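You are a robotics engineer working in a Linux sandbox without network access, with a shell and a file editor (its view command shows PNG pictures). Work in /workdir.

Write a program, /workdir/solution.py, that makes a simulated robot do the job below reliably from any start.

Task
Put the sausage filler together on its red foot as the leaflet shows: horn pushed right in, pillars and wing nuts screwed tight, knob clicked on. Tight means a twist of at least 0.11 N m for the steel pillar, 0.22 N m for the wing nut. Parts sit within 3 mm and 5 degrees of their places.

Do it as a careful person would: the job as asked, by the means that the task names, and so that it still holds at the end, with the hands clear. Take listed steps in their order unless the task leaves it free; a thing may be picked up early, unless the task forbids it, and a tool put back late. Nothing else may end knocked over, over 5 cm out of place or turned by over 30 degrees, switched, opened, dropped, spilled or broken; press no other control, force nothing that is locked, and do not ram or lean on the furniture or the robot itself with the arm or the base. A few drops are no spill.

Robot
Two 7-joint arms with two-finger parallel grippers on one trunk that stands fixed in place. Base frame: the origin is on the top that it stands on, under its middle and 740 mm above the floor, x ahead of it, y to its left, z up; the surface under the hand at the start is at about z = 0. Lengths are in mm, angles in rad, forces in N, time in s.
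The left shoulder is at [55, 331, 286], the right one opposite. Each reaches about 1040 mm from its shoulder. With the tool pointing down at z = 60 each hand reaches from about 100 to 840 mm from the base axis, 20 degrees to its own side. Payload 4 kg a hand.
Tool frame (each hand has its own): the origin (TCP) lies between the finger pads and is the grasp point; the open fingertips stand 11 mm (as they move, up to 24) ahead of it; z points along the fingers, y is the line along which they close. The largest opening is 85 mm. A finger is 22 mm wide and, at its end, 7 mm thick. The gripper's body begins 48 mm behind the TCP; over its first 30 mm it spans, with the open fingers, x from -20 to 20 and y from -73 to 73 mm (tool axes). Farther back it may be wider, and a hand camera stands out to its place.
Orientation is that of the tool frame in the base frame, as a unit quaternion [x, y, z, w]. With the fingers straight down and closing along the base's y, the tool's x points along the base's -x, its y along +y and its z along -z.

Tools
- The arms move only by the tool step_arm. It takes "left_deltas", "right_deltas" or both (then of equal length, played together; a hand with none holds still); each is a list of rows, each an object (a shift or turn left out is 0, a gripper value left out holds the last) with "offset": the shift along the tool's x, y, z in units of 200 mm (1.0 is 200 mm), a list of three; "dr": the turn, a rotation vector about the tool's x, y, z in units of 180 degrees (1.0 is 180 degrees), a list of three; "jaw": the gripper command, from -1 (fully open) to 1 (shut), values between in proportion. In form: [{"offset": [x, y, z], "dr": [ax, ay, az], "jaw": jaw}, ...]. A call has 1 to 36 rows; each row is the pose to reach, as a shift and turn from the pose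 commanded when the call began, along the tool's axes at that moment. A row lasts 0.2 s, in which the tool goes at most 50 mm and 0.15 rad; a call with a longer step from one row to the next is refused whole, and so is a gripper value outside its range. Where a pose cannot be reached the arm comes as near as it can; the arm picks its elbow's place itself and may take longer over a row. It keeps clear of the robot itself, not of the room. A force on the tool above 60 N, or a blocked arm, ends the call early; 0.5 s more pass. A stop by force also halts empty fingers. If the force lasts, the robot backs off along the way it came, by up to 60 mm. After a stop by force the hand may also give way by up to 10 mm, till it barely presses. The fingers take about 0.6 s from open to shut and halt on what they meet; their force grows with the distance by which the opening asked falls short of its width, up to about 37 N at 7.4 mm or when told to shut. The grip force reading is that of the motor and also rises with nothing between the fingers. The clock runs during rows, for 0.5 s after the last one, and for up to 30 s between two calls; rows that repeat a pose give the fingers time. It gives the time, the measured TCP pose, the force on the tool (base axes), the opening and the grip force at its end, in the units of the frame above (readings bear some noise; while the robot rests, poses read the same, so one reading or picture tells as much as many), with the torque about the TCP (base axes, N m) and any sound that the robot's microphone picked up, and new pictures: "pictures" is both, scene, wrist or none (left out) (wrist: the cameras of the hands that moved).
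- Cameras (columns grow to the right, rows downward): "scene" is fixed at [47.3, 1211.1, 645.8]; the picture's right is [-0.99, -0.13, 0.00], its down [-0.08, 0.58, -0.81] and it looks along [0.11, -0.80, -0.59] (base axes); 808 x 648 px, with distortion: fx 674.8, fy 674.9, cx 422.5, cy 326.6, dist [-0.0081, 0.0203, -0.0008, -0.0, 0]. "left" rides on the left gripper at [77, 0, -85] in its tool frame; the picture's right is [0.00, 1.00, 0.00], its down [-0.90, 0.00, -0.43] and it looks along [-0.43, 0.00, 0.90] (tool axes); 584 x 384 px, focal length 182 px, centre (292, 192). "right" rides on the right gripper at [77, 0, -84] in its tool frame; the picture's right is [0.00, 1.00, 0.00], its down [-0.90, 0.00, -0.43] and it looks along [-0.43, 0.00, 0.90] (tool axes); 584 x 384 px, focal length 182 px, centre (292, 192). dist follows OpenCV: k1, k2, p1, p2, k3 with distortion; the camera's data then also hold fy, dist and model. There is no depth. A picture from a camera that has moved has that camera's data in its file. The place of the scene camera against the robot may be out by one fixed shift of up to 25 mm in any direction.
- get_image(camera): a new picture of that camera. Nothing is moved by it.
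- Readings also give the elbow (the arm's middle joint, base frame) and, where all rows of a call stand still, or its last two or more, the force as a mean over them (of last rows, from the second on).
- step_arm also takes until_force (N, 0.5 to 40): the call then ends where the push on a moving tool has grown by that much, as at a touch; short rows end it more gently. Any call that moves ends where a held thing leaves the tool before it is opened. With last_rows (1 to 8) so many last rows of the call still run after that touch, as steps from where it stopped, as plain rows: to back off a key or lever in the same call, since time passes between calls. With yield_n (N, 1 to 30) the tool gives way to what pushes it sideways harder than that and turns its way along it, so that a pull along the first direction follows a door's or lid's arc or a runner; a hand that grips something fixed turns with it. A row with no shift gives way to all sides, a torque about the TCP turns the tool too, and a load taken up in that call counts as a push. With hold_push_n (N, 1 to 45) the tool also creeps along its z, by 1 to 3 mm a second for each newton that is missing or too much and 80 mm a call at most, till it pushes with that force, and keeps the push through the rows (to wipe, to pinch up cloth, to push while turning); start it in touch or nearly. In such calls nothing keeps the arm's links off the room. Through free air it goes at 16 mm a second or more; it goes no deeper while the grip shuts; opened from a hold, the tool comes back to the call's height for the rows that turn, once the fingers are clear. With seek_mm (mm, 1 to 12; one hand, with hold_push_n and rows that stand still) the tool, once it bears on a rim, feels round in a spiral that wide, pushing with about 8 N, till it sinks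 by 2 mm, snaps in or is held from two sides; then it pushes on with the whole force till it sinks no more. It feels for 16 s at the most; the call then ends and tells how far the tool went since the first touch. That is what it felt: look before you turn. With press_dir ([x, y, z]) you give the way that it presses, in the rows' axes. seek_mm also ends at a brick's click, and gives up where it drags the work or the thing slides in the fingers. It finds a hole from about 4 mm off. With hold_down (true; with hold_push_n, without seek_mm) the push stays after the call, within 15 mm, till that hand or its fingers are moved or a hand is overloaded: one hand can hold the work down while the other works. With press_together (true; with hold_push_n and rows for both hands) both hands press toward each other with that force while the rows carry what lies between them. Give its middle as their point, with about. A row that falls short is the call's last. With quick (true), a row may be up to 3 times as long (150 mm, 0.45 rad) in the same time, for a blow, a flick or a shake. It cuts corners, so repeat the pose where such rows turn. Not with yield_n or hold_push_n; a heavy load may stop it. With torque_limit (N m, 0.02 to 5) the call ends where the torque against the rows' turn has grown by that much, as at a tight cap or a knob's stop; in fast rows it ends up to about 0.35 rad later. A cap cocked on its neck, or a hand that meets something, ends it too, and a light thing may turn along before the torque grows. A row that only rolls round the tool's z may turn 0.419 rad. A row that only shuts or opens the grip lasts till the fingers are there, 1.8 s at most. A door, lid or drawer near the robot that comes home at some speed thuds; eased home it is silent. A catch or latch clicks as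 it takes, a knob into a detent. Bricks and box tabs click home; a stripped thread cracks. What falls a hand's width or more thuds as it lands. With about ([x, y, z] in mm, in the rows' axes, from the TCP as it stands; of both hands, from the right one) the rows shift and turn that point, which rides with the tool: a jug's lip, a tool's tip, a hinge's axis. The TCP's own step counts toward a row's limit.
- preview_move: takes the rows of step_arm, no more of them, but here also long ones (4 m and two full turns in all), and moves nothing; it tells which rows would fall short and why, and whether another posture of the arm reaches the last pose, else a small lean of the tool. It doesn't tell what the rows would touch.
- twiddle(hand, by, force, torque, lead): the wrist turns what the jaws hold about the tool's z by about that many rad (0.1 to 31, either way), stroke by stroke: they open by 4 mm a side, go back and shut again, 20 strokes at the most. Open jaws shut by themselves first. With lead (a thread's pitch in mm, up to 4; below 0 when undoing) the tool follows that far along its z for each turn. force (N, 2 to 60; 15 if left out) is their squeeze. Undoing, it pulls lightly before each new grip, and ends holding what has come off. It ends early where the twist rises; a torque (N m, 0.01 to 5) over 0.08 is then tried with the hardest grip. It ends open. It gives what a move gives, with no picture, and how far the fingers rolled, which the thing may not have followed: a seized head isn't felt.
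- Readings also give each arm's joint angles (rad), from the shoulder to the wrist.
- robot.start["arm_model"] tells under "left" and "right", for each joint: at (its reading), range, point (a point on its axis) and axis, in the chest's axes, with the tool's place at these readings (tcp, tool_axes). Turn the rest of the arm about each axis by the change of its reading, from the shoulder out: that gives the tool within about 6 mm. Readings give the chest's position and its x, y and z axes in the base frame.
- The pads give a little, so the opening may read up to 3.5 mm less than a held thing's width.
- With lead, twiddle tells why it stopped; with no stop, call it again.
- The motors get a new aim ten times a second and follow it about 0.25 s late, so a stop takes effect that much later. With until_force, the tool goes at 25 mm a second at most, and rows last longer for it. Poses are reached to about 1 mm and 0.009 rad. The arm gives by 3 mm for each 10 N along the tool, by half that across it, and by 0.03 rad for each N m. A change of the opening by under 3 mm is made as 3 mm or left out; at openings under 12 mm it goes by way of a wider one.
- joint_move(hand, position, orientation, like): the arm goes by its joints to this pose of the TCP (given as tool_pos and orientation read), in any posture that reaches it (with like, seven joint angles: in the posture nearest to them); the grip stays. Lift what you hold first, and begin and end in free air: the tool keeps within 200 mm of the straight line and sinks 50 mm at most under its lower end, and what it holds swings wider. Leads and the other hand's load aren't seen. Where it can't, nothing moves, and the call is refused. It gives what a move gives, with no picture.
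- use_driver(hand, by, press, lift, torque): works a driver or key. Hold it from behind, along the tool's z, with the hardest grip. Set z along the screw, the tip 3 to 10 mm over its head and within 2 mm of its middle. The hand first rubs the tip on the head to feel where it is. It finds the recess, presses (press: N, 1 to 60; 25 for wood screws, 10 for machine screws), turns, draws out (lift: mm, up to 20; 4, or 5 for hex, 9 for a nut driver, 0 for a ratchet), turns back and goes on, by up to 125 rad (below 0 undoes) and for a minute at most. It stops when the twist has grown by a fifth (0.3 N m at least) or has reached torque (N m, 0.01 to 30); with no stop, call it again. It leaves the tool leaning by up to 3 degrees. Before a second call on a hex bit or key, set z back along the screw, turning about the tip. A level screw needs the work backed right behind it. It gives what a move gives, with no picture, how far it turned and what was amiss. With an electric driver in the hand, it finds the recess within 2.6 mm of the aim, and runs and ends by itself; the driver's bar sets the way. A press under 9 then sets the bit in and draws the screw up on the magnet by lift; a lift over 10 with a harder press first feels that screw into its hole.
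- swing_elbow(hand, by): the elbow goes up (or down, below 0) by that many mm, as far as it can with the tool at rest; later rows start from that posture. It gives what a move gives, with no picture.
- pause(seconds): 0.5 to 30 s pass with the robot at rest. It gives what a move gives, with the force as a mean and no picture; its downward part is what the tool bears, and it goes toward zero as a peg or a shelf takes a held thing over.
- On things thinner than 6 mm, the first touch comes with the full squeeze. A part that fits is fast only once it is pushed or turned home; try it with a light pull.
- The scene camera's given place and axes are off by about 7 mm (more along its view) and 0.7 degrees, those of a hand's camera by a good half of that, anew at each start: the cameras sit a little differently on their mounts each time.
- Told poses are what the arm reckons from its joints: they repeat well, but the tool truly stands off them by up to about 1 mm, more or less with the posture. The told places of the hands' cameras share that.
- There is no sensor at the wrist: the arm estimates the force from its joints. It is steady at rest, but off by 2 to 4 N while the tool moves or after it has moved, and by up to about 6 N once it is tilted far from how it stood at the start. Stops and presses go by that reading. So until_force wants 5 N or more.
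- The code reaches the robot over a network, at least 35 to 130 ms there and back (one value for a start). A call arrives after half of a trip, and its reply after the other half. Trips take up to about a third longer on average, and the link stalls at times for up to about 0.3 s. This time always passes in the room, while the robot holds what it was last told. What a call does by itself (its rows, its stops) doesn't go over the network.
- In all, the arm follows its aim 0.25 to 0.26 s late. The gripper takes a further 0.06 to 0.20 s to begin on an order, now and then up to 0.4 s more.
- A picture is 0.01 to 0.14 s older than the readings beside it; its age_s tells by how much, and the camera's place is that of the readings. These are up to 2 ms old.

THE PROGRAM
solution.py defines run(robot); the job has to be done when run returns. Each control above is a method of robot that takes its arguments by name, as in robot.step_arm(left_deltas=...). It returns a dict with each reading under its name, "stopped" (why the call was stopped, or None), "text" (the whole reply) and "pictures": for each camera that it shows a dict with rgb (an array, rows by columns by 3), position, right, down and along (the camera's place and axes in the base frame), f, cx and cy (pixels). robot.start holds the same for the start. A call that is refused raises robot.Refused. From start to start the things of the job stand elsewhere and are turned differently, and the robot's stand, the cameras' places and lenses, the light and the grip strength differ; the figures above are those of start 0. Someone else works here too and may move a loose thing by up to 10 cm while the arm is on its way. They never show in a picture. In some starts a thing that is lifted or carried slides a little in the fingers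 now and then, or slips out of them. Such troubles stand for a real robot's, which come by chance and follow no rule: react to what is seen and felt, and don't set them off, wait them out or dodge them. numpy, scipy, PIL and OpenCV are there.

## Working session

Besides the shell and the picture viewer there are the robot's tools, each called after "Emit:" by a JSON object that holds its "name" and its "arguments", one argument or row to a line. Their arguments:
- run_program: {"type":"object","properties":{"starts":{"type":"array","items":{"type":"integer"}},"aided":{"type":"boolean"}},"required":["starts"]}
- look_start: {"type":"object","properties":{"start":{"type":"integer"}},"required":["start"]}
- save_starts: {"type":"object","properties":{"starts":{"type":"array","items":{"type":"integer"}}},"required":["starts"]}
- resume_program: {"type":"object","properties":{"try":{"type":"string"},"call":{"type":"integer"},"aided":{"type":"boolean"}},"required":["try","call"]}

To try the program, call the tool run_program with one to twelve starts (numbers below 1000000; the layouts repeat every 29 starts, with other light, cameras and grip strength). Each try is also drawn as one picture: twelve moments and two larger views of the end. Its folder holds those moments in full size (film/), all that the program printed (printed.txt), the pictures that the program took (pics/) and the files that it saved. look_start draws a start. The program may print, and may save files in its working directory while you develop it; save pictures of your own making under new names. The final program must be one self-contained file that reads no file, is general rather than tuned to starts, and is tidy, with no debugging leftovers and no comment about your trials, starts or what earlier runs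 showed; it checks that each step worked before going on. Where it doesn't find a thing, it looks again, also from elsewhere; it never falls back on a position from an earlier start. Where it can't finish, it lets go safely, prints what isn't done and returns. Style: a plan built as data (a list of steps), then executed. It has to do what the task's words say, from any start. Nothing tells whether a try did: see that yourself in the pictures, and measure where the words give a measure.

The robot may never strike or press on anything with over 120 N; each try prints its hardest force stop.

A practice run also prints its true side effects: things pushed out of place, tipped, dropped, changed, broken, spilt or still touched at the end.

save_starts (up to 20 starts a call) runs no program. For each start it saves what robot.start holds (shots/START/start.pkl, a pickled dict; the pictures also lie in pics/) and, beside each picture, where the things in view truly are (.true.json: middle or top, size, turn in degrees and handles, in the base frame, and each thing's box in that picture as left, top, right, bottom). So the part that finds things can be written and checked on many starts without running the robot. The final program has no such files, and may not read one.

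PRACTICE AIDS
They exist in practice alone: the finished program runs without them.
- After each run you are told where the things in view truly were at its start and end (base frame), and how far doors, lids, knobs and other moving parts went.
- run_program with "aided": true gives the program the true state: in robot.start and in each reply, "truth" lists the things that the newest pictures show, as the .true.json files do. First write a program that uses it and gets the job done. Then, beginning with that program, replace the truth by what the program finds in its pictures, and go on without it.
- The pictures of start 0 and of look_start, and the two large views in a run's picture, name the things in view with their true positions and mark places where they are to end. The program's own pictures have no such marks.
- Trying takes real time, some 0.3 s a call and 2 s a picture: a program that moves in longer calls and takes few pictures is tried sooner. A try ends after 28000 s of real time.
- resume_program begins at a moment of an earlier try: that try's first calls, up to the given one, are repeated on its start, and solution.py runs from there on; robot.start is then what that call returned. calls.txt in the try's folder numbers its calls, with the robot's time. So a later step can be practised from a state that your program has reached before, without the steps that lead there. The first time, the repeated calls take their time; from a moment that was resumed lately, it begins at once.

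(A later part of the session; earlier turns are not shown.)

```bash
cd /workdir; cat src/30_vision.py src/35_search.py
```

```text
# ------------------------------------------------------------------ pictures

LENS_SPREAD = np.array([3, 3, 3, 0.006, 0.006, 0.006])
ON_TABLE = np.array([20, 20, 0, 0, 0, 0.5])
ASKEW = np.array([20, 20, 5, 0.1, 0.1, 0.5])

Fit = namedtuple("Fit", "pose support")


class Lens:
    """Where a hand's camera sits: its told mount, and the error of that mount."""

    def __init__(self):
        self.error = np.zeros(6)
        self.sightings = []
        self.mount = self.offset = None

    def note(self, tool, camera):
        """Learn the mount, and the steady offset between told camera places and told tool places."""
        self.sightings.append((tool, camera))
        terms = np.vstack([np.c_[tool.R, np.eye(3)] for tool, _ in self.sightings] + [0.2 * np.eye(6)[3:]])
        gaps = np.concatenate([camera.p - tool.p for tool, camera in self.sightings] + [np.zeros(3)])
        place, self.offset = np.split(np.linalg.lstsq(terms, gaps, rcond=None)[0], 2)
        axes = Rotation.from_matrix([tool.R.T @ camera.R for tool, camera in self.sightings])
        self.mount = Pose(place, axes.mean().as_matrix())


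class View:
    """One picture of a hand's camera."""

    def __init__(self, picture, lens, tool, opening):
        axes = np.c_[picture["right"], picture["down"], picture["along"]]
        self.told = Pose(np.array(picture["position"], float), Rotation.from_matrix(axes).as_matrix())
        self.focal = picture["f"]
        self.centre = np.array([picture["cx"], picture["cy"]]) - 0.5
        self.image = cv2.GaussianBlur(picture["rgb"].astype(np.float32), (0, 0), 0.6)
        self.lens, self.opening = lens, opening
        lens.note(tool, self.told)

    @property
    def tool(self):
        return self.told.moved(-self.lens.offset) @ self.lens.mount.inverse()

    def camera(self, change=0):
        error = self.lens.error + change
        return self.told.moved(-self.lens.offset) @ Pose(error[:3], turn(error[3:]))

    def project(self, points, change=0):
        local = self.camera(change).inverse().apply(points)
        return self.centre + self.focal * local[..., :2] / np.maximum(local[..., 2:], 1)

    def sample(self, image, pixels, how=cv2.INTER_LINEAR):
        """The image's values at rows or grids of pixels; 0 outside it."""
        grid = np.atleast_3d(pixels.T).T.astype(np.float32)
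        values = cv2.remap(image, grid, None, how)
        return values if pixels.ndim == 3 else values[0]

    @cached_property
    def fingers(self):
        return Shape(*[box(*np.add(ranges, (-1.2, 1.2))) for ranges in hand_boxes(self.opening)[:11]])

    @cached_property
    def clear(self):
        """1 where the picture shows the room, 0 on the hand and along the border."""
        mask = np.pad(np.ones(np.subtract(self.image.shape[:2], 2), np.float32), 1)
        for solid in self.fingers.solids:
            paint(mask, self.project(self.tool.apply(np.maximum(solid.corners, (-99, -99, -92)))), 0)
        return mask

    @cached_property
    def tints(self):
        """Lightness, redness and yellowness as logarithms, so that the light only adds to them."""
        return np.log(self.image + 8) @ np.float32([[1 / 6, 1 / 6, 1 / 6], [1, -1, 0], [0, 1, -1]]).T

    def from_level(self, z):
        """The homography from the level plane at this height into the picture."""
        camera = self.camera()
        return np.c_[self.focal * X, self.focal * Y, [*self.centre, 1]] @ camera.R.T @ np.c_[X, Y, z * Z - camera.p]

    def shows(self, points):
        """Which points lie in the picture, and not behind the fingers."""
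        pixels = self.project(points)
        inside = np.all((pixels > 3) & (pixels < np.array(self.image.shape[1::-1]) - 4), axis=1)
        to_tool = self.tool.inverse()
        return inside & ~self.fingers.hides(to_tool.apply(points), to_tool.apply(self.camera().p))

    def outline(self, shape, pose, screens=()):
        """The shape's edge points that show here, with their pixels and normals in the picture."""
        eye = self.camera().p
        points, directions = shape.outline(pose.inverse().apply(eye))
        shown = self.shows(pose.apply(points))
        for screen, where in screens:
            shown &= ~screen.hides((where.inverse() @ pose).apply(points), where.inverse().apply(eye))
        points, directions = points[shown], directions[shown]
        pixels = self.project(pose.apply(points))
        along = self.project(pose.apply(points + 0.1 * directions)) - pixels
        return points, pixels, along[:, ::-1] * (1, -1) / (length(along)[:, None] + 1e-9)

    def edges_near(self, pixels, normals, reach):
        """For each pixel, how far along its normal the best edge lies, and how clear it is (0 to 1)."""
        if not len(pixels):
            return np.zeros(0), np.zeros(0)
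        steps = np.arange(-reach - 1, reach + 1.01, 0.5)
        profile = self.sample(self.image, pixels[:, None] + steps[:, None] * normals[:, None], cv2.INTER_CUBIC)
        slope = length(profile[:, 2:] - profile[:, :-2])
        before, here, after, steps = slope[:, :-2], slope[:, 1:-1], slope[:, 2:], steps[2:-2]
        merit = here * (here >= before) * (here >= after) * np.exp(-0.5 * (steps / reach) ** 2)
        best = np.arange(len(pixels)), merit.argmax(1)
        bend = np.minimum(before[best] - 2 * here[best] + after[best], -1e-6)
        offsets = steps[best[1]] + np.clip(0.25 * (before[best] - after[best]) / bend, -0.5, 0.5)
        contrast = (merit[best] > 0) * here[best] / (profile.mean((1, 2)) + 20)
        return offsets, contrast ** 2 / (contrast ** 2 + 0.15 ** 2)


def support(shape, pose, views, screens=()):
    """The share of the shape's outline that lies on edges in the pictures."""
    found = [view.edges_near(*view.outline(shape, pose, screens)[1:], 2) for view in views]
    offsets, clearness = np.hstack(found)
    return (clearness * np.exp(-0.5 * (offsets / 0.7) ** 2)).sum() / (len(offsets) + 10)


def fit(shape, pose, views, spread, reaches=(6, 4, 2.5, 1.5, 1.5), axes=np.eye(3), about=(0, 0, 0),
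        screens=(), lens=None):
    """Lay the shape's outline on the edges in the pictures.

    spread tells how far the pose may be off, along and about the given axes. With a lens, that
    camera's place on the hand is corrected too. Screens are (shape, pose) of things in the way.
    """
    spread = np.r_[spread, LENS_SPREAD * (lens is not None)]
    free = np.flatnonzero(spread)
    drift = np.r_[np.zeros(6), lens.error if lens else np.zeros(6)]

    def changed(change):
        return pose.nudged(np.r_[axes @ change[:3], axes @ change[3:6]], np.asarray(about, float))

    def misses(change):
        where = changed(change)
        return np.concatenate([((view.project(where.apply(points), change[6:]) - aims) * normals).sum(1)
                               for view, points, aims, normals, _ in matches])

    for reach in reaches:
        matches = []
        for view in views:
            points, pixels, normals = view.outline(shape, pose, screens)
            offsets, clearness = view.edges_near(pixels, normals, reach)
            matches.append((view, points, pixels + offsets[:, None] * normals, normals, clearness))
        clearness = np.concatenate([match[-1] for match in matches])
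        miss = misses(np.zeros(12))
        slopes = np.array([(misses(1e-3 * spread * unit) - miss) / 1e-3 for unit in np.eye(12)[free]]).T
        step = np.zeros(len(free))
        for scale in reach * np.array([1, 0.5, 0.3, 0.3]):
            weighted = slopes.T * clearness / (1 + ((miss + slopes @ step) / scale) ** 2)
            step = -np.linalg.solve(weighted @ slopes + np.eye(len(free)),
                                    weighted @ miss + drift[free] / spread[free])
        change = np.zeros(12)
        change[free] = step * spread[free]
        pose, drift = changed(change), drift + change
        if lens:
            lens.error = drift[6:]
    return Fit(pose, support(shape, pose, views, screens))
# ------------------------------------------------------------------ finding things

PIXEL, RIM = 2.0, 80.0
TALLEST = 290.0
SHADE = np.array([-0.75, 0.3, 0.1])

Sighting = namedtuple("Sighting", "rating part")


def lay_on_table(kind, pose, views, reaches, screens=(), spread=ON_TABLE):
    """Fit a thing that lies on the table, in the pictures that were taken nearest to it."""
    nearest = sorted(views, key=lambda view: length(view.camera().apply(100 * Z) - pose.p))[:5]
    spread = spread * (1, 1, 1, 1, 1, not kind.is_round(pose))
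    return fit(kind.shape, pose, nearest, spread, reaches, about=kind.shape.middle, screens=screens)


def sketch(kind, pose):
    """The thing's tints as seen from straight above, with shade round it and in its deep holes."""
    half = int(length(pose.apply(kind.shape.corners)[:, :2]).max() / PIXEL) + 11
    image = np.zeros((4 * (2 * half + 1), 4 * (2 * half + 1), 3), np.float32)
    pieces = [(solid, 4 * (pose.apply(solid.corners)[:, :2] / PIXEL + half) + 1.5) for solid in kind.shape.solids]
    for _, pixels in pieces:
        paint(image, pixels, 0.7 * SHADE)
    image = cv2.GaussianBlur(image, (0, 0), 12)
    for solid, pixels in pieces:
        deep = np.ptp(solid.corners[:, 0]) < 3 * solid.corners[:, 2].max()
        paint(image, pixels, kind.tint if solid.opaque else deep * np.maximum(kind.tint + SHADE, -0.6))
    image = cv2.resize(image, None, fx=0.25, fy=0.25, interpolation=cv2.INTER_AREA)
    return np.dstack([cv2.GaussianBlur(image[..., 0], (0, 0), 0.7), cv2.GaussianBlur(image[..., 1:], (0, 0), 1.5)])


class Overview:
    """The table within a reach (along x and y) of a point as seen from above, merged from several pictures."""

    def __init__(self, views, centre, reach, screens=()):
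        self.views = views
        self.pieces = [pose.apply(solid.corners) for shape, pose in screens for solid in shape.solids]
        self.xs, self.ys = np.meshgrid(*[c + np.arange(-r - RIM, r + RIM, PIXEL) for c, r in zip(centre, reach)])
        self.picture = cache(self.picture)

    def picture(self, level):
        """The tints, sharp at this height; where the screens hide that from all sides, the table's tint."""
        xs, ys = self.xs, self.ys
        to_table = np.c_[PIXEL * X, PIXEL * Y, [xs[0, 0], ys[0, 0], 1]]
        table = np.median([view.tints[20:200:9, 200:380:9] for view in self.views], axis=(0, 1, 2))
        total, weights = 1e-6 * table, 1e-6
        for view in self.views:
            (x, y, z), clear = view.camera().p, view.clear.copy()
            for corners in self.pieces:
                if corners[:, 2].max() > level + 10 and view.camera().inverse().apply(corners)[:, 2].min() > 10:
                    paint(clear, view.project(corners), 0)
            tints, clear = [warp(image, view.from_level(level) @ to_table, xs.shape[::-1]) for image in (view.tints, clear)]
            steepness = 1 / (1 + np.float32(((xs - x) ** 2 + (ys - y) ** 2) / (z - level) ** 2))
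            weight = (clear * steepness ** 6)[..., None]
            total, weights = total + weight * tints, weights + weight
        return total / weights

    def likeness(self, stencil, level):
        """For each pixel, how well the tints round it agree with the stencil."""
        picture = self.picture(level)
        window = grow(np.float32(length(stencil) > 0.3 * length(stencil).max()), 7)
        window /= window.sum()
        stencil = stencil - np.tensordot(window, stencil)
        strength = np.sqrt((window * length(stencil) ** 2).sum())
        variance = cv2.filter2D((picture ** 2).sum(2), -1, window) - (cv2.filter2D(picture, -1, window) ** 2).sum(2)
        agreement = sum(cv2.filter2D(picture[..., k], -1, window * stencil[..., k] / strength) for k in range(3))
        return agreement / np.sqrt(np.maximum(variance, 0) + (0.4 * strength) ** 2)

    def sightings(self, kind, rests, count=10):
        """The places where the colours speak most for such a thing."""
        rim = round(RIM / PIXEL)
        within = np.pad(np.ones(np.subtract(self.xs.shape, 2 * rim), bool), rim)
        for rest in rests:
            lying = kind.resting(rest)
            period = 2 * PI / len(kind.alike(lying))
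            step = period if kind.is_round(lying) else min(0.3, 9 / length(lying.apply(kind.shape.corners)[:, :2]).max())
            poses = [upright(0, 0, 0, yaw) @ lying for yaw in np.arange(0, period, step)]
            scores = np.array([self.likeness(sketch(kind, pose), rest.level) for pose in poses])
            best = scores.max(0)
            peaks = zip(*np.nonzero((best == grow(best, 3)) & (best > 0.1) & within))
            for peak in sorted(peaks, key=lambda peak: -best[peak])[:count]:
                pose = poses[scores[:, *peak].argmax()].moved([self.xs[peak], self.ys[peak], 0])
                yield Sighting(best[peak], Part(kind, pose))


def relief(view, neighbours):
    """Points of the room that this picture and its neighbours agree on."""
    def detail(of):
        fine = (of.tints - cv2.GaussianBlur(of.tints, (0, 0), 2.5)) * np.float32([2, 0.7, 0.7])
        return fine * (1 - grow(1 - of.clear, 4))[..., None]

    def mean(image):
        return cv2.blur(cv2.transform(image, np.ones((1, 3), np.float32)), (7, 7))[::2, ::2]

    left, width, height = 60, 464, 288
    from_crop = np.c_[X, Y, [left, 0, 1]]
    own, others = detail(view)[:height, left:left + width], [detail(other) for other in neighbours]
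    eye, energy = view.camera().p, mean(own ** 2) + 0.002
    parallax = view.focal * max(length(other.camera().p - eye) for other in neighbours)
    levels = eye[2] - parallax / np.arange(parallax / (eye[2] + 25), parallax / max(eye[2] - TALLEST, 110))
    scores = []
    for z in levels:
        to_level = np.linalg.inv(view.from_level(z)) @ from_crop
        warped = [warp(image, other.from_level(z) @ to_level, (width, height)) for image, other in zip(others, neighbours)]
        scores.append(np.min([2 * mean(own * image) / (energy + mean(image ** 2)) for image in warped], axis=0))
    scores, numbers = np.array(scores), np.arange(len(levels))
    best, level = scores.max(0), scores.argmax(0)
    rival = np.where(np.abs(numbers[:, None, None] - level) > 3, scores, 0).max(0)
    rows, columns = np.nonzero((best > 0.7) & (rival < best - 0.2) & (level > 0) & (level < numbers[-1]))
    below, at, above = [scores[level[rows, columns] + k, rows, columns] for k in (-1, 0, 1)]
    z = np.interp(level[rows, columns] + 0.5 * (below - above) / (below - 2 * at + above - 1e-9), numbers, levels)
    rays = np.c_[(2 * np.c_[columns + left / 2, rows] - view.centre) / view.focal, np.ones(len(z))] @ view.camera().R.T
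    return eye + rays * ((z - eye[2]) / rays[:, 2])[:, None]
```

```bash
cd /workdir; cat src/40_arm.py src/50_room.py
```

```text
# ------------------------------------------------------------------ the arms

ROW_SHIFT, ROW_TURN, ROWS_PER_CALL = 45.0, 0.135, 36
LONGEST_LEG = 1.2
WIDEST = 85.0
UPPER_ARM, FOREARM, WRIST_BEHIND = 421.0, 314.5, 310.0
JOINTS_LOW = np.array([-2.2, -2.0, -1, 0.3, -2.5, 0.2, -2.9])
JOINTS_HIGH = np.array([1.55, 2.0, 1, 2.46, 2.5, 1.97, 2.9])
HALF_TURN = np.array([-0.55, 0, 0, 0, 0, 0, 2.8])  # how the left arm's joints share a clockwise half turn of the tool
HIGH, OPEN_TABLE = 320.0, 230.0


class Trouble(Exception):
    """A move or a check that did not work out."""


class Refusal(Trouble):
    """A call that the robot would not make."""


def line(start, end, shift=ROW_SHIFT, angle=ROW_TURN, about=(0, 0, 0)):
    """Poses along the straight way from start to end."""
    change = np.r_[end.apply(about) - start.apply(about), turn_of(end.R @ start.R.T)]
    count = int(1 + max(length(change[:3]) / shift, length(change[3:]) / angle))
    return [start.nudged(change * (k + 1) / count, np.asarray(about, float)) for k in range(count)]


class Rig:
    """The robot with its newest readings."""

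    def __init__(self, robot):
        self.robot, self.readings, self.snaps = robot, robot.start, 0
        self.arms = [Arm(self, side) for side in ("left", "right")]

    def call(self, control, **arguments):
        try:
            reply = getattr(self.robot, control)(**arguments)
        except self.robot.Refused as refusal:
            raise Refusal(f"{control} was refused: {refusal}") from refusal
        if "left_tool_pos" in reply:
            self.readings = reply
        self.snaps += "snap" in reply["text"].partition("heard:")[2]
        if "left the tool" in reply["text"]:
            raise Trouble("the part slipped out of the fingers")
        return reply


class Arm:
    def __init__(self, rig, side):
        self.rig, self.side, self.lens = rig, side, Lens()
        self.shoulder = np.r_[rig.readings["arm_model"][side]["point"][0][:2], 0] + rig.readings["chest position"]
        self.outward = np.sign(self.shoulder[1])

    def reading(self, name):
        return np.array(self.rig.readings[f"{self.side}_{name}"], float)

    @property
    def pose(self):
        return Pose(self.reading("tool_pos"), Rotation.from_quat(self.reading("orientation")).as_matrix())

    @property
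    def opening(self):
        return float(self.reading("width"))

    @property
    def sag(self):
        """Height to spare for the dip that the tool makes while the elbow comes back on top."""
        return 30 * abs(self.reading("joint angles")[2])

    def joints(self, pose):
        """The joint angles at this pose with the elbow on top; the right arm's mirror the left arm's."""
        wrist = pose.p - WRIST_BEHIND * pose.R[:, 2] - self.shoulder
        elbow = np.arccos(np.clip((wrist @ wrist - UPPER_ARM ** 2 - FOREARM ** 2) / (2 * UPPER_ARM * FOREARM), -1, 1))
        lean = np.arctan2(length(wrist[:2]), wrist[2]) - bearing(UPPER_ARM * X + FOREARM * heading(elbow))
        rest = (turn(bearing(wrist) * Z) @ turn((lean + elbow) * Y)).T @ pose.R
        left = [-bearing(wrist), lean, 0, elbow, bearing(rest[:, 2]), np.arccos(min(rest[2, 2], 1)), -bearing(rest[2])]
        return left * self.outward ** np.arange(1, 8)

    def pose_at(self, joints):
        """The tool's pose at these joint angles, with the elbow on top."""
        swing, lean, _, elbow, twist, bend, roll = joints * self.outward ** np.arange(1, 8)
        upper, lower = [turn(-swing * Z) @ turn(angle * Y) for angle in (lean, lean + elbow)]
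        R = lower @ turn(twist * Z) @ turn(bend * Y) @ turn((roll + PI) * Z)
        return Pose(self.shoulder + (UPPER_ARM * upper + FOREARM * lower + WRIST_BEHIND * R)[:, 2], R)

    def way(self, start, end, count=30):
        """The poses through which the tool passes when the joints go evenly from start to end."""
        first, last = self.joints(start), self.joints(end)
        first[6] = self.reading("joint angles")[6]
        return [self.pose_at(joints) for joints in np.linspace(first, last, count)]

    def slack(self, pose, screwing=False):
        """How far the joints stay from their limits between this pose and high above it."""
        joints = [self.joints(pose), self.joints(pose.at_height(HIGH))]
        joints.append(joints[0] + screwing * self.outward * HALF_TURN)
        return min((joints - JOINTS_LOW).min(), (JOINTS_HIGH - joints).min())

    def perch(self, point, roll=0.0):
        """A high and easy pose from which the hand looks down on the point."""
        way = np.maximum(point, (OPEN_TABLE, -np.inf, 0)) - self.shoulder
        azimuth = self.outward * np.clip(self.outward * bearing(way), -1.1, 1.4)
        place = self.shoulder + np.clip(length(way[:2]), 270, 570) * heading(azimuth)
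        return Pose(place, pointing_down(azimuth + PI + roll)).at_height(HIGH)

    def rows(self, poses, opening=None):
        jaw = {} if opening is None else {"jaw": float(np.clip(1 - 2 * opening / WIDEST, -1, 1))}
        steps = [self.pose.inverse() @ pose for pose in poses]
        return {f"{self.side}_deltas": [
            {"offset": (step.p / 200).tolist(), "dr": (turn_of(step.R) / PI).tolist(), **jaw} for step in steps]}

    def play(self, poses, opening=None, **options):
        """Follow the poses; tells whether something ended the move early."""
        for first in range(0, len(poses), ROWS_PER_CALL):
            if self.rig.call("step_arm", **self.rows(poses[first:first + ROWS_PER_CALL], opening), **options)["stopped"]:
                return True
        return False

    def move(self, goal, opening=None):
        """Go straight to the goal; a hand that starts under load needs a second go."""
        for _ in range(2):
            if self.play(line(self.pose, goal), opening):
                break
            if length(self.pose.p - goal.p) < 6:
                return
        raise Trouble(f"the {self.side} hand was held up at {self.pose.p.round()}")

    def feel(self, goal, force, pace=2.0):
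        """Go slowly towards the goal, and tell whether a touch came first."""
        return self.play(line(self.pose, goal, pace), until_force=force)

    def swing(self, goal):
        """Go by the joints, which also brings the elbow back on top; in legs that stay near a straight line."""
        legs = 1 + int(abs(self.joints(goal)[0] - self.joints(self.pose)[0]) / LONGEST_LEG)
        for pose in self.way(self.pose, goal, legs + 1)[1:]:
            try:
                stopped = self.rig.call("joint_move", hand=self.side, like=self.joints(pose).tolist(),
                                        position=pose.p.tolist(),
                                        orientation=Rotation.from_matrix(pose.R).as_quat().tolist())["stopped"]
            except Refusal:
                stations = [self.pose, *self.way(self.pose, pose)[1:]]
                stopped = self.play([row for start, end in pairwise(stations) for row in line(start, end)])
            if stopped or length(self.pose.p - pose.p) > 15:
                raise Trouble(f"the {self.side} arm was held up at {self.pose.p.round()}")

    def spin(self, angle, **options):
        """Roll the tool, anticlockwise from above."""
        count = int(1 + abs(angle) / ROW_TURN)
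        return self.play([self.pose @ upright(0, 0, 0, -angle * (k + 1) / count) for k in range(count)], **options)

    def grip(self, opening):
        self.play([self.pose], opening)

    def look(self):
        picture = self.rig.call("get_image", camera=self.side)["pictures"][self.side]
        return View(picture, self.lens, self.pose, self.opening)
# ------------------------------------------------------------------ the room

CELL = 2.0
MAP_CORNER, MAP_SIZE = np.array([-300.0, -1300.0]), (650, 1300)
BARE = -100.0


class Room:
    """How high things stand over the table, cell by cell."""

    def __init__(self, heights=None):
        self.heights = np.full(MAP_SIZE, BARE, np.float32) if heights is None else heights
        self.grown = cache(lambda margin: grow(self.heights, margin / CELL))

    @staticmethod
    def cells(points):
        return tuple(np.clip(((points[..., :2] - MAP_CORNER) / CELL + 0.5).astype(int), 0, np.subtract(MAP_SIZE, 1)).T)

    def with_points(self, clouds):
        """With those points that stand clearly above the table and that another cloud bears out."""
        clouds, heights = [cloud[cloud[:, 2] > 14] for cloud in clouds], self.heights.copy()
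        everything = KDTree(np.vstack(clouds))
        for cloud in clouds:
            near_all, near_own = [tree.query_ball_point(cloud, 8, return_length=True) for tree in (everything, KDTree(cloud))]
            sure = cloud[(near_all >= 8) & (near_all - near_own >= 3)]
            np.maximum.at(heights, self.cells(sure), sure[:, 2])
        return Room(grow(heights, 1))

    def with_things(self, things):
        pieces = [pose.apply(solid.corners) for shape, pose in things for solid in shape.solids]
        layer = Room().heights
        for corners in sorted(pieces, key=lambda corners: corners[:, 2].max()):
            paint(layer, (corners[:, 1::-1] - MAP_CORNER[::-1]) / CELL, corners[:, 2].max())
        return Room(np.maximum(self.heights, layer))

    def without(self, things, margin):
        """Without what was seen of these things."""
        theirs = Room().with_things(things).grown(margin)
        return Room(np.where(self.heights < theirs + 40, np.float32(BARE), self.heights))

    def overlap(self, points, margin):
        """How far the points would have to rise to pass over all that stands within the margin."""
        return (self.grown(margin)[self.cells(points)] - points[:, 2]).max()
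```

```bash
cd /workdir; cat src/55_bench.py src/60_moves.py
```

```text
# ------------------------------------------------------------------ the bench

SEEN, CLEARLY_SEEN = 0.22, 0.55
LIKELY = 0.1
MAST = Shape(rod(50, 0, 110), box((-120, 74), (-30, 30), (0, 110)), rod(24, 110, 400))
ARM_BASE = Shape(rod(50, 0, 400))


class Bench:
    """What is known of the table: the kit's things, and the room that everything else takes up."""

    def __init__(self, names, chest, shoulders):
        self.parts = [Part(KINDS[name]) for name in ("foot", "block", *names)]
        self.foot, self.block = self.parts[:2]
        self.posts = [(MAST, upright(*chest[:2]))] + [(ARM_BASE, upright(*place[:2])) for place in shoulders]
        self.others = Room()
        self.kit_area, self.survey, self.first_places = None, [], []

    def known(self, *but):
        return [part for part in self.parts if not part.lost and part not in but]

    def loose(self, *but):
        return [part for part in self.known(*but) if part.kind.pinches and not part.fitted]

    def things(self, *but):
        return [part.thing for part in self.known(*but)] + self.posts

    def screens(self, part):
        """The things that may hide some of this part."""
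        return [(shape, pose) for shape, pose in self.things(part) if part.distance(pose.apply(shape.middle)) < 180]

    def room(self, *but, extra=()):
        return self.others.with_things([part.thing for part in self.known(*but)] + list(extra))

    def chart(self, sweeps):
        """Take note of all that is no part of the kit, and of the area over which the kit is spread."""
        clouds = [relief(view, (before, after)) for sweep in sweeps
                  for before, view, after in zip(sweep, sweep[1:], sweep[2:])]
        self.others = Room().with_points(clouds).without([part.thing for part in self.known()], 20).without(self.posts, 45)
        self.survey, self.first_places = sum(sweeps, []), [Part(part.kind, part.pose) for part in self.known()]
        self.kit_area = Delaunay(np.vstack([part.pose.apply(part.kind.shape.corners)[:, :2] for part in self.known()]))

    def confirm(self, part, views):
        """Bring the part's place up to date; it counts as lost if the pictures do not show it there."""
        def from_guess(shift):
            return lay_on_table(part.kind, part.pose.moved(shift), views, (2.5, 2, 1.5, 1.5), self.screens(part))

        seen = from_guess(0)
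        if seen.support < CLEARLY_SEEN:
            seen = max([seen, *map(from_guess, ring_of(3.5, 6) + ring_of(7, 10))], key=lambda found: found.support)
        part.lost = seen.support < SEEN
        part.pose = part.pose if part.lost else seen.pose

    def examine(self, sighting, views, strayed):
        """Rate a sighting by its edges too.

        A part that has strayed may rest askew on other things, and edges that were there from the first are not its own.
        """
        likeness, part = sighting
        kind, screens = part.kind, self.screens(part)
        if self.others.overlap(part.middle[None], 0) > part.middle[2] + 25:
            return Sighting(0, part)
        laid, old = lay_on_table(kind, part.pose, views, (3, 2, 1.5), screens), 0
        if strayed and not any(first.kind is kind and first.distance(part.middle) < 25 for first in self.first_places):
            old = lay_on_table(kind, laid.pose, self.survey, (2, 1.5)).support
        if strayed and likeness * (CLEARLY_SEEN - old) > LIKELY:
            propped = Room().with_things(screens).overlap(laid.pose.apply(kind.shape.edges[:, :3]), 2) > 2
            fits = [lay_on_table(kind, pose.moved(lift * Z), views, (4, 3, 2, 1.5), screens, ASKEW if propped else ON_TABLE)
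                    for pose in part.lookalikes() for lift in (0, 10)[:1 + propped]]
            laid = max([laid._replace(support=laid.support + 0.03), *fits], key=lambda found: found.support)
        return Sighting(likeness * (laid.support - old), Part(kind, kind.settled(laid.pose)))

    def search(self, overview, parts, strayed=False):
        """Give each lost part the best sighting of its kind that no other thing accounts for."""
        kinds = {part.kind: None for part in parts if part.lost}
        sightings = [self.examine(sighting, overview.views, strayed) for kind in kinds for sighting in
                     overview.sightings(kind, [rest for rest in kind.rests if strayed or not rest.tilt.any()])]
        for rating, found in sorted(sightings, key=lambda sighting: -sighting.rating):
            seeker = next((part for part in parts if part.lost and part.kind is found.kind), None)
            if seeker and rating > LIKELY and not any(
                    other.holds(found.middle) or found.holds(other.middle) for other in self.known()):
                seeker.pose, seeker.lost = found.pose, False
                if self.others.overlap(found.middle[None], 0) > 0:
                    self.others = self.others.without([found.thing], 20)

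    def free_spots(self, room, shape, poses, count=6):
        """These poses of the shape, moved to the roomiest places amid the kit that lie well apart from each other."""
        space = CELL * cv2.distanceTransform(np.uint8(room.heights == BARE), cv2.DIST_L2, 5)
        places = np.array([*product(range(200, 500, 10), self.foot.pose.p[1] + np.arange(-400, 400, 10), [0])])
        places = places[self.kit_area.find_simplex(places[:, :2]) >= 0]
        gaps = np.array([space[Room.cells(places[:, None] + pose.apply(shape.edges[::4, :3]))].min(0) for pose in poses])
        spots = []
        for k in np.argsort(-gaps.max(0)):
            if len(spots) < count and all(length(places[k] - places[spot]) > 90 for spot in spots):
                spots.append(k)
        return [pose.moved(places[k]) for k in spots for pose, gap in zip(poses, gaps[:, k]) if gap > 12]
# ------------------------------------------------------------------ choosing moves

STEEPEST = 1.06
CROWDING = {20: 0.0, 12: 0.3, 6: 1.0, 2: 3.0}
EXTRA_MOVE = 4.0
PLAYS = (12, 6)  # how much wider than the part the fingers open

TILTS = np.radians([*range(-180, 180, 15), -22.5, -7.5, 7.5, 22.5])
SHIFTS = np.array([*product(np.arange(-8, 9.0), [0], np.arange(0, -20, -0.25))])

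Grip = namedtuple("Grip", "pinch tilt tool opening lever flaw")
Move = namedtuple("Move", "part arm grip start end fits")


def is_feasible(tool):
    return -tool.R[2, 2] > np.cos(STEEPEST) and abs(tool.R[2, 1]) < 0.1


@cache
def grips(kind, play):
    """The tool's poses on such a part, in the part's axes, shifted where the fingers would meet the table."""
    found = []
    for pinch, flip, tilt in product(kind.pinches, (0, PI), TILTS):
        axes, opening = pointing_down(pinch.yaw + flip, tilt), round(pinch.width + play)
        tool = Pose(pinch.point + (pinch.bite - fingertip(pinch.width)) * axes[:, 2], axes)
        tips = np.outer((-11, 11), X) + fingertip(pinch.width) * Z
        depths = np.minimum(pinch.bite + SHIFTS[:, 2], 11 - np.abs(SHIFTS[:, 0]))
        flaws = np.maximum(min(pinch.bite, 4) - depths, 0) + np.abs(SHIFTS) @ (0.03, 0, 0.01)
        lying = [pose for pose in (kind.resting(rest) @ tool for rest in kind.rests) if is_feasible(pose)]
        clear = [pose.apply(tips)[:, 2].min() + SHIFTS @ pose.R[2] > 1.99 for pose in lying]
        for k in {np.argmin(flaws + 99 * ~(first & second)) for first, second in product(clear, clear)}:
            shifted = tool @ upright(*SHIFTS[k])
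            if flaws[k] < 4.5 and not touches_hand(shifted.inverse().apply(kind.shape.edges[:, :3]), opening):
                found.append(Grip(pinch, abs(tilt), shifted, opening, kind.shape.middle - pinch.point, flaws[k]))
    return found


def reach_points(grip):
    """The hand on its way to a grip: still open, and as far down as the closing fingers will come."""
    return hand_points(grip.opening) + (fingertip(grip.pinch.width) - fingertip(grip.opening)) * Z


class Planner:
    """Weighs arms and grips for taking a part to its seat, if need be by way of a free spot."""

    def __init__(self, bench, arms, assembly):
        self.bench, self.arms, self.assembly = bench, arms, assembly
        self.setbacks, self.play = Counter(), PLAYS[0]

    def effort(self, arm, grip, pose, room, step=None):
        """What it costs to have the hand on the part at this pose, which is on the table or at a step's seat."""
        tool, threaded = pose @ grip.tool, step and step.threaded
        if not is_feasible(tool) or step and grip.tilt > grip.pinch.lean:
            return np.inf
        slack = arm.slack(tool, bool(threaded))
        if slack < 0:
            return np.inf
        points = tool.apply(reach_points(grip))
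        if step:
            out = self.bench.foot.pose.R @ step.out
            slack = min(slack, arm.slack(tool.moved(step.entry * out)))
            points = np.vstack([points + step.drop * out, points + step.entry * out])
        if slack < 0 or points[:, 2].min() < 1:
            return np.inf
        crowding = next((cost for margin, cost in CROWDING.items() if room.overlap(points, margin) < 0), np.inf)
        unbalanced = length((pose.R @ grip.lever)[:2]) / 40
        leaning = (12 if step else 4) * np.arccos(min(-tool.R[2, 2], 1)) ** 2
        return crowding + unbalanced + leaning + grip.flaw / 2 + 6 * max(0, 0.25 - slack)

    def options(self, kind, poses, room, step=None):
        """For each arm and grip, the least effort over the poses, and which pose has it."""
        efforts = np.array([[self.effort(arm, grip, pose, room, step) for pose in poses]
                            for arm, grip in product(self.arms, grips(kind, self.play))])
        return efforts.min(1), [poses[k] for k in efforts.argmin(1)]

    def set_downs(self, part, rests):
        """Poses on free spots, out of the way of the filler to come."""
        room = self.bench.room(extra=self.assembly + self.bench.posts)
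        for lying in [part.kind.resting(rest) for rest in rests if not rest.floor]:
            yaws = np.radians(range(0, 360 // len(part.kind.alike(lying)), 30))
            yield from self.bench.free_spots(room, part.kind.shape, [upright(0, 0, 0, yaw) @ lying for yaw in yaws])

    def spot_for(self, arm, cargo):
        """Where to put down a part that is in the fingers."""
        room = self.bench.room(cargo.part, extra=self.bench.posts)
        grip = cargo.grip._replace(tool=cargo.held.inverse())
        poses = [pose for spot in self.set_downs(cargo.part, cargo.part.kind.rests) for pose in cargo.part.kind.alike(spot)]
        efforts = [self.effort(arm, grip, pose, room) + length(pose.p - arm.pose.p) / 200 - 3 * pose.R[2, 2] for pose in poses]
        if min(efforts, default=np.inf) == np.inf:
            poses = cargo.part.kind.alike(cargo.part.pose)
            efforts = [self.effort(arm, grip, pose, room) for pose in poses]
        if min(efforts) == np.inf:
            raise Trouble(f"there is no room to put the {cargo.part.kind.name} down")
        return poses[np.argmin(efforts)]

    def first_move(self, part, step, ignored=()):
        """The effort and the first move of the best way to the step's seat, or without a step to a free spot."""
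        kind, room = part.kind, self.bench.room(part, *ignored, extra=self.bench.posts)
        choices = list(product(self.arms, grips(kind, self.play)))
        taking, starts = self.options(kind, kind.alike(part.pose), room)
        taking = taking + [self.setbacks[part, arm, id(grip)] for arm, grip in choices]
        if step:
            seats = spun(self.bench.foot.pose @ step.seat, ROUND if step.threaded else kind.symmetry)
            last, ends = self.options(kind, seats, room, step)
            entering = self.bench.foot.pose @ step.seat.moved(step.entry * step.out)
            if room.overlap(entering.apply(kind.shape.edges[:, :3]), 4) > -2:
                last = last + np.inf
        else:
            last, ends = np.array([0 if grip.tilt == 0 <= grip.pinch.lean else np.inf for _, grip in choices]), None
        stops = [(last, ends, 0.0)] if step else []
        if not step or (taking + last).min() > EXTRA_MOVE:
            rests = kind.rests[:1] if part.pose.R[2, 2] > 0.8 else kind.rests
            spots = [self.options(kind, kind.alike(pose), room) for pose in self.set_downs(part, rests)]
            onward = [EXTRA_MOVE + (efforts + last).min() for efforts, _ in spots]
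            stops += [(efforts, poses, min(direct, *[EXTRA_MOVE + (efforts + other).min() + rest
                                                     for (other, _), rest in zip(spots, onward)]))
                      for (efforts, poses), direct in zip(spots, onward)]
        ways = [((taking + efforts).min() + rest, (taking + efforts).argmin(), poses) for efforts, poses, rest in stops]
        effort, k, poses = min(ways, key=lambda way: way[0], default=(np.inf, 0, starts))
        return effort, Move(part, *choices[k], starts[k], poses[k], poses is ends)

    def clearing_move(self, part, step):
        """The effort and the move that take the nearest loose part that is in this one's way to a free spot."""
        ends = [part.middle] + ([self.bench.foot.pose.apply(step.seat.p + step.entry * step.out)] if step else [])
        near = sorted(self.bench.loose(part), key=lambda other: min(map(other.distance, ends)))[:6]
        for count, other in enumerate(near, 1):
            if self.first_move(part, step, near[:count])[0] < np.inf:
                return self.first_move(other, None)
        return np.inf, None

    def unblocked_move(self, parts, step):
        """The best first move of one of these parts, or else one that clears its way."""
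        for self.play, choose in product(PLAYS, (self.first_move, self.clearing_move)):
            effort, move = min((choose(part, step) for part in parts), key=lambda way: way[0])
            if effort < np.inf:
                return move
        raise Trouble(f"there is no room to move the {parts[0].kind.name}")

    def next_move(self, step):
        """What to move next for this step; parts that it would shut in are shifted first."""
        candidates = [part for part in self.bench.loose() if part.kind.name == step.kind]
        seated = (candidates[0].kind.shape, self.bench.foot.pose @ step.seat)
        before = self.bench.room(*self.bench.loose(), extra=self.bench.posts)
        after = before.with_things([seated])
        for part in self.bench.loose(*candidates[:len(candidates) == 1]):
            if part.distance(seated[1].p) < 200:
                now, later = [self.options(part.kind, part.kind.alike(part.pose), room)[0].min() for room in (before, after)]
                covered = Room().with_things([seated]).overlap(part.pose.apply(part.kind.shape.edges[:, :3]), 6) > 0
                if covered or later > now + 2:
                    return self.unblocked_move([part], None)
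        return self.unblocked_move(candidates, step)
```

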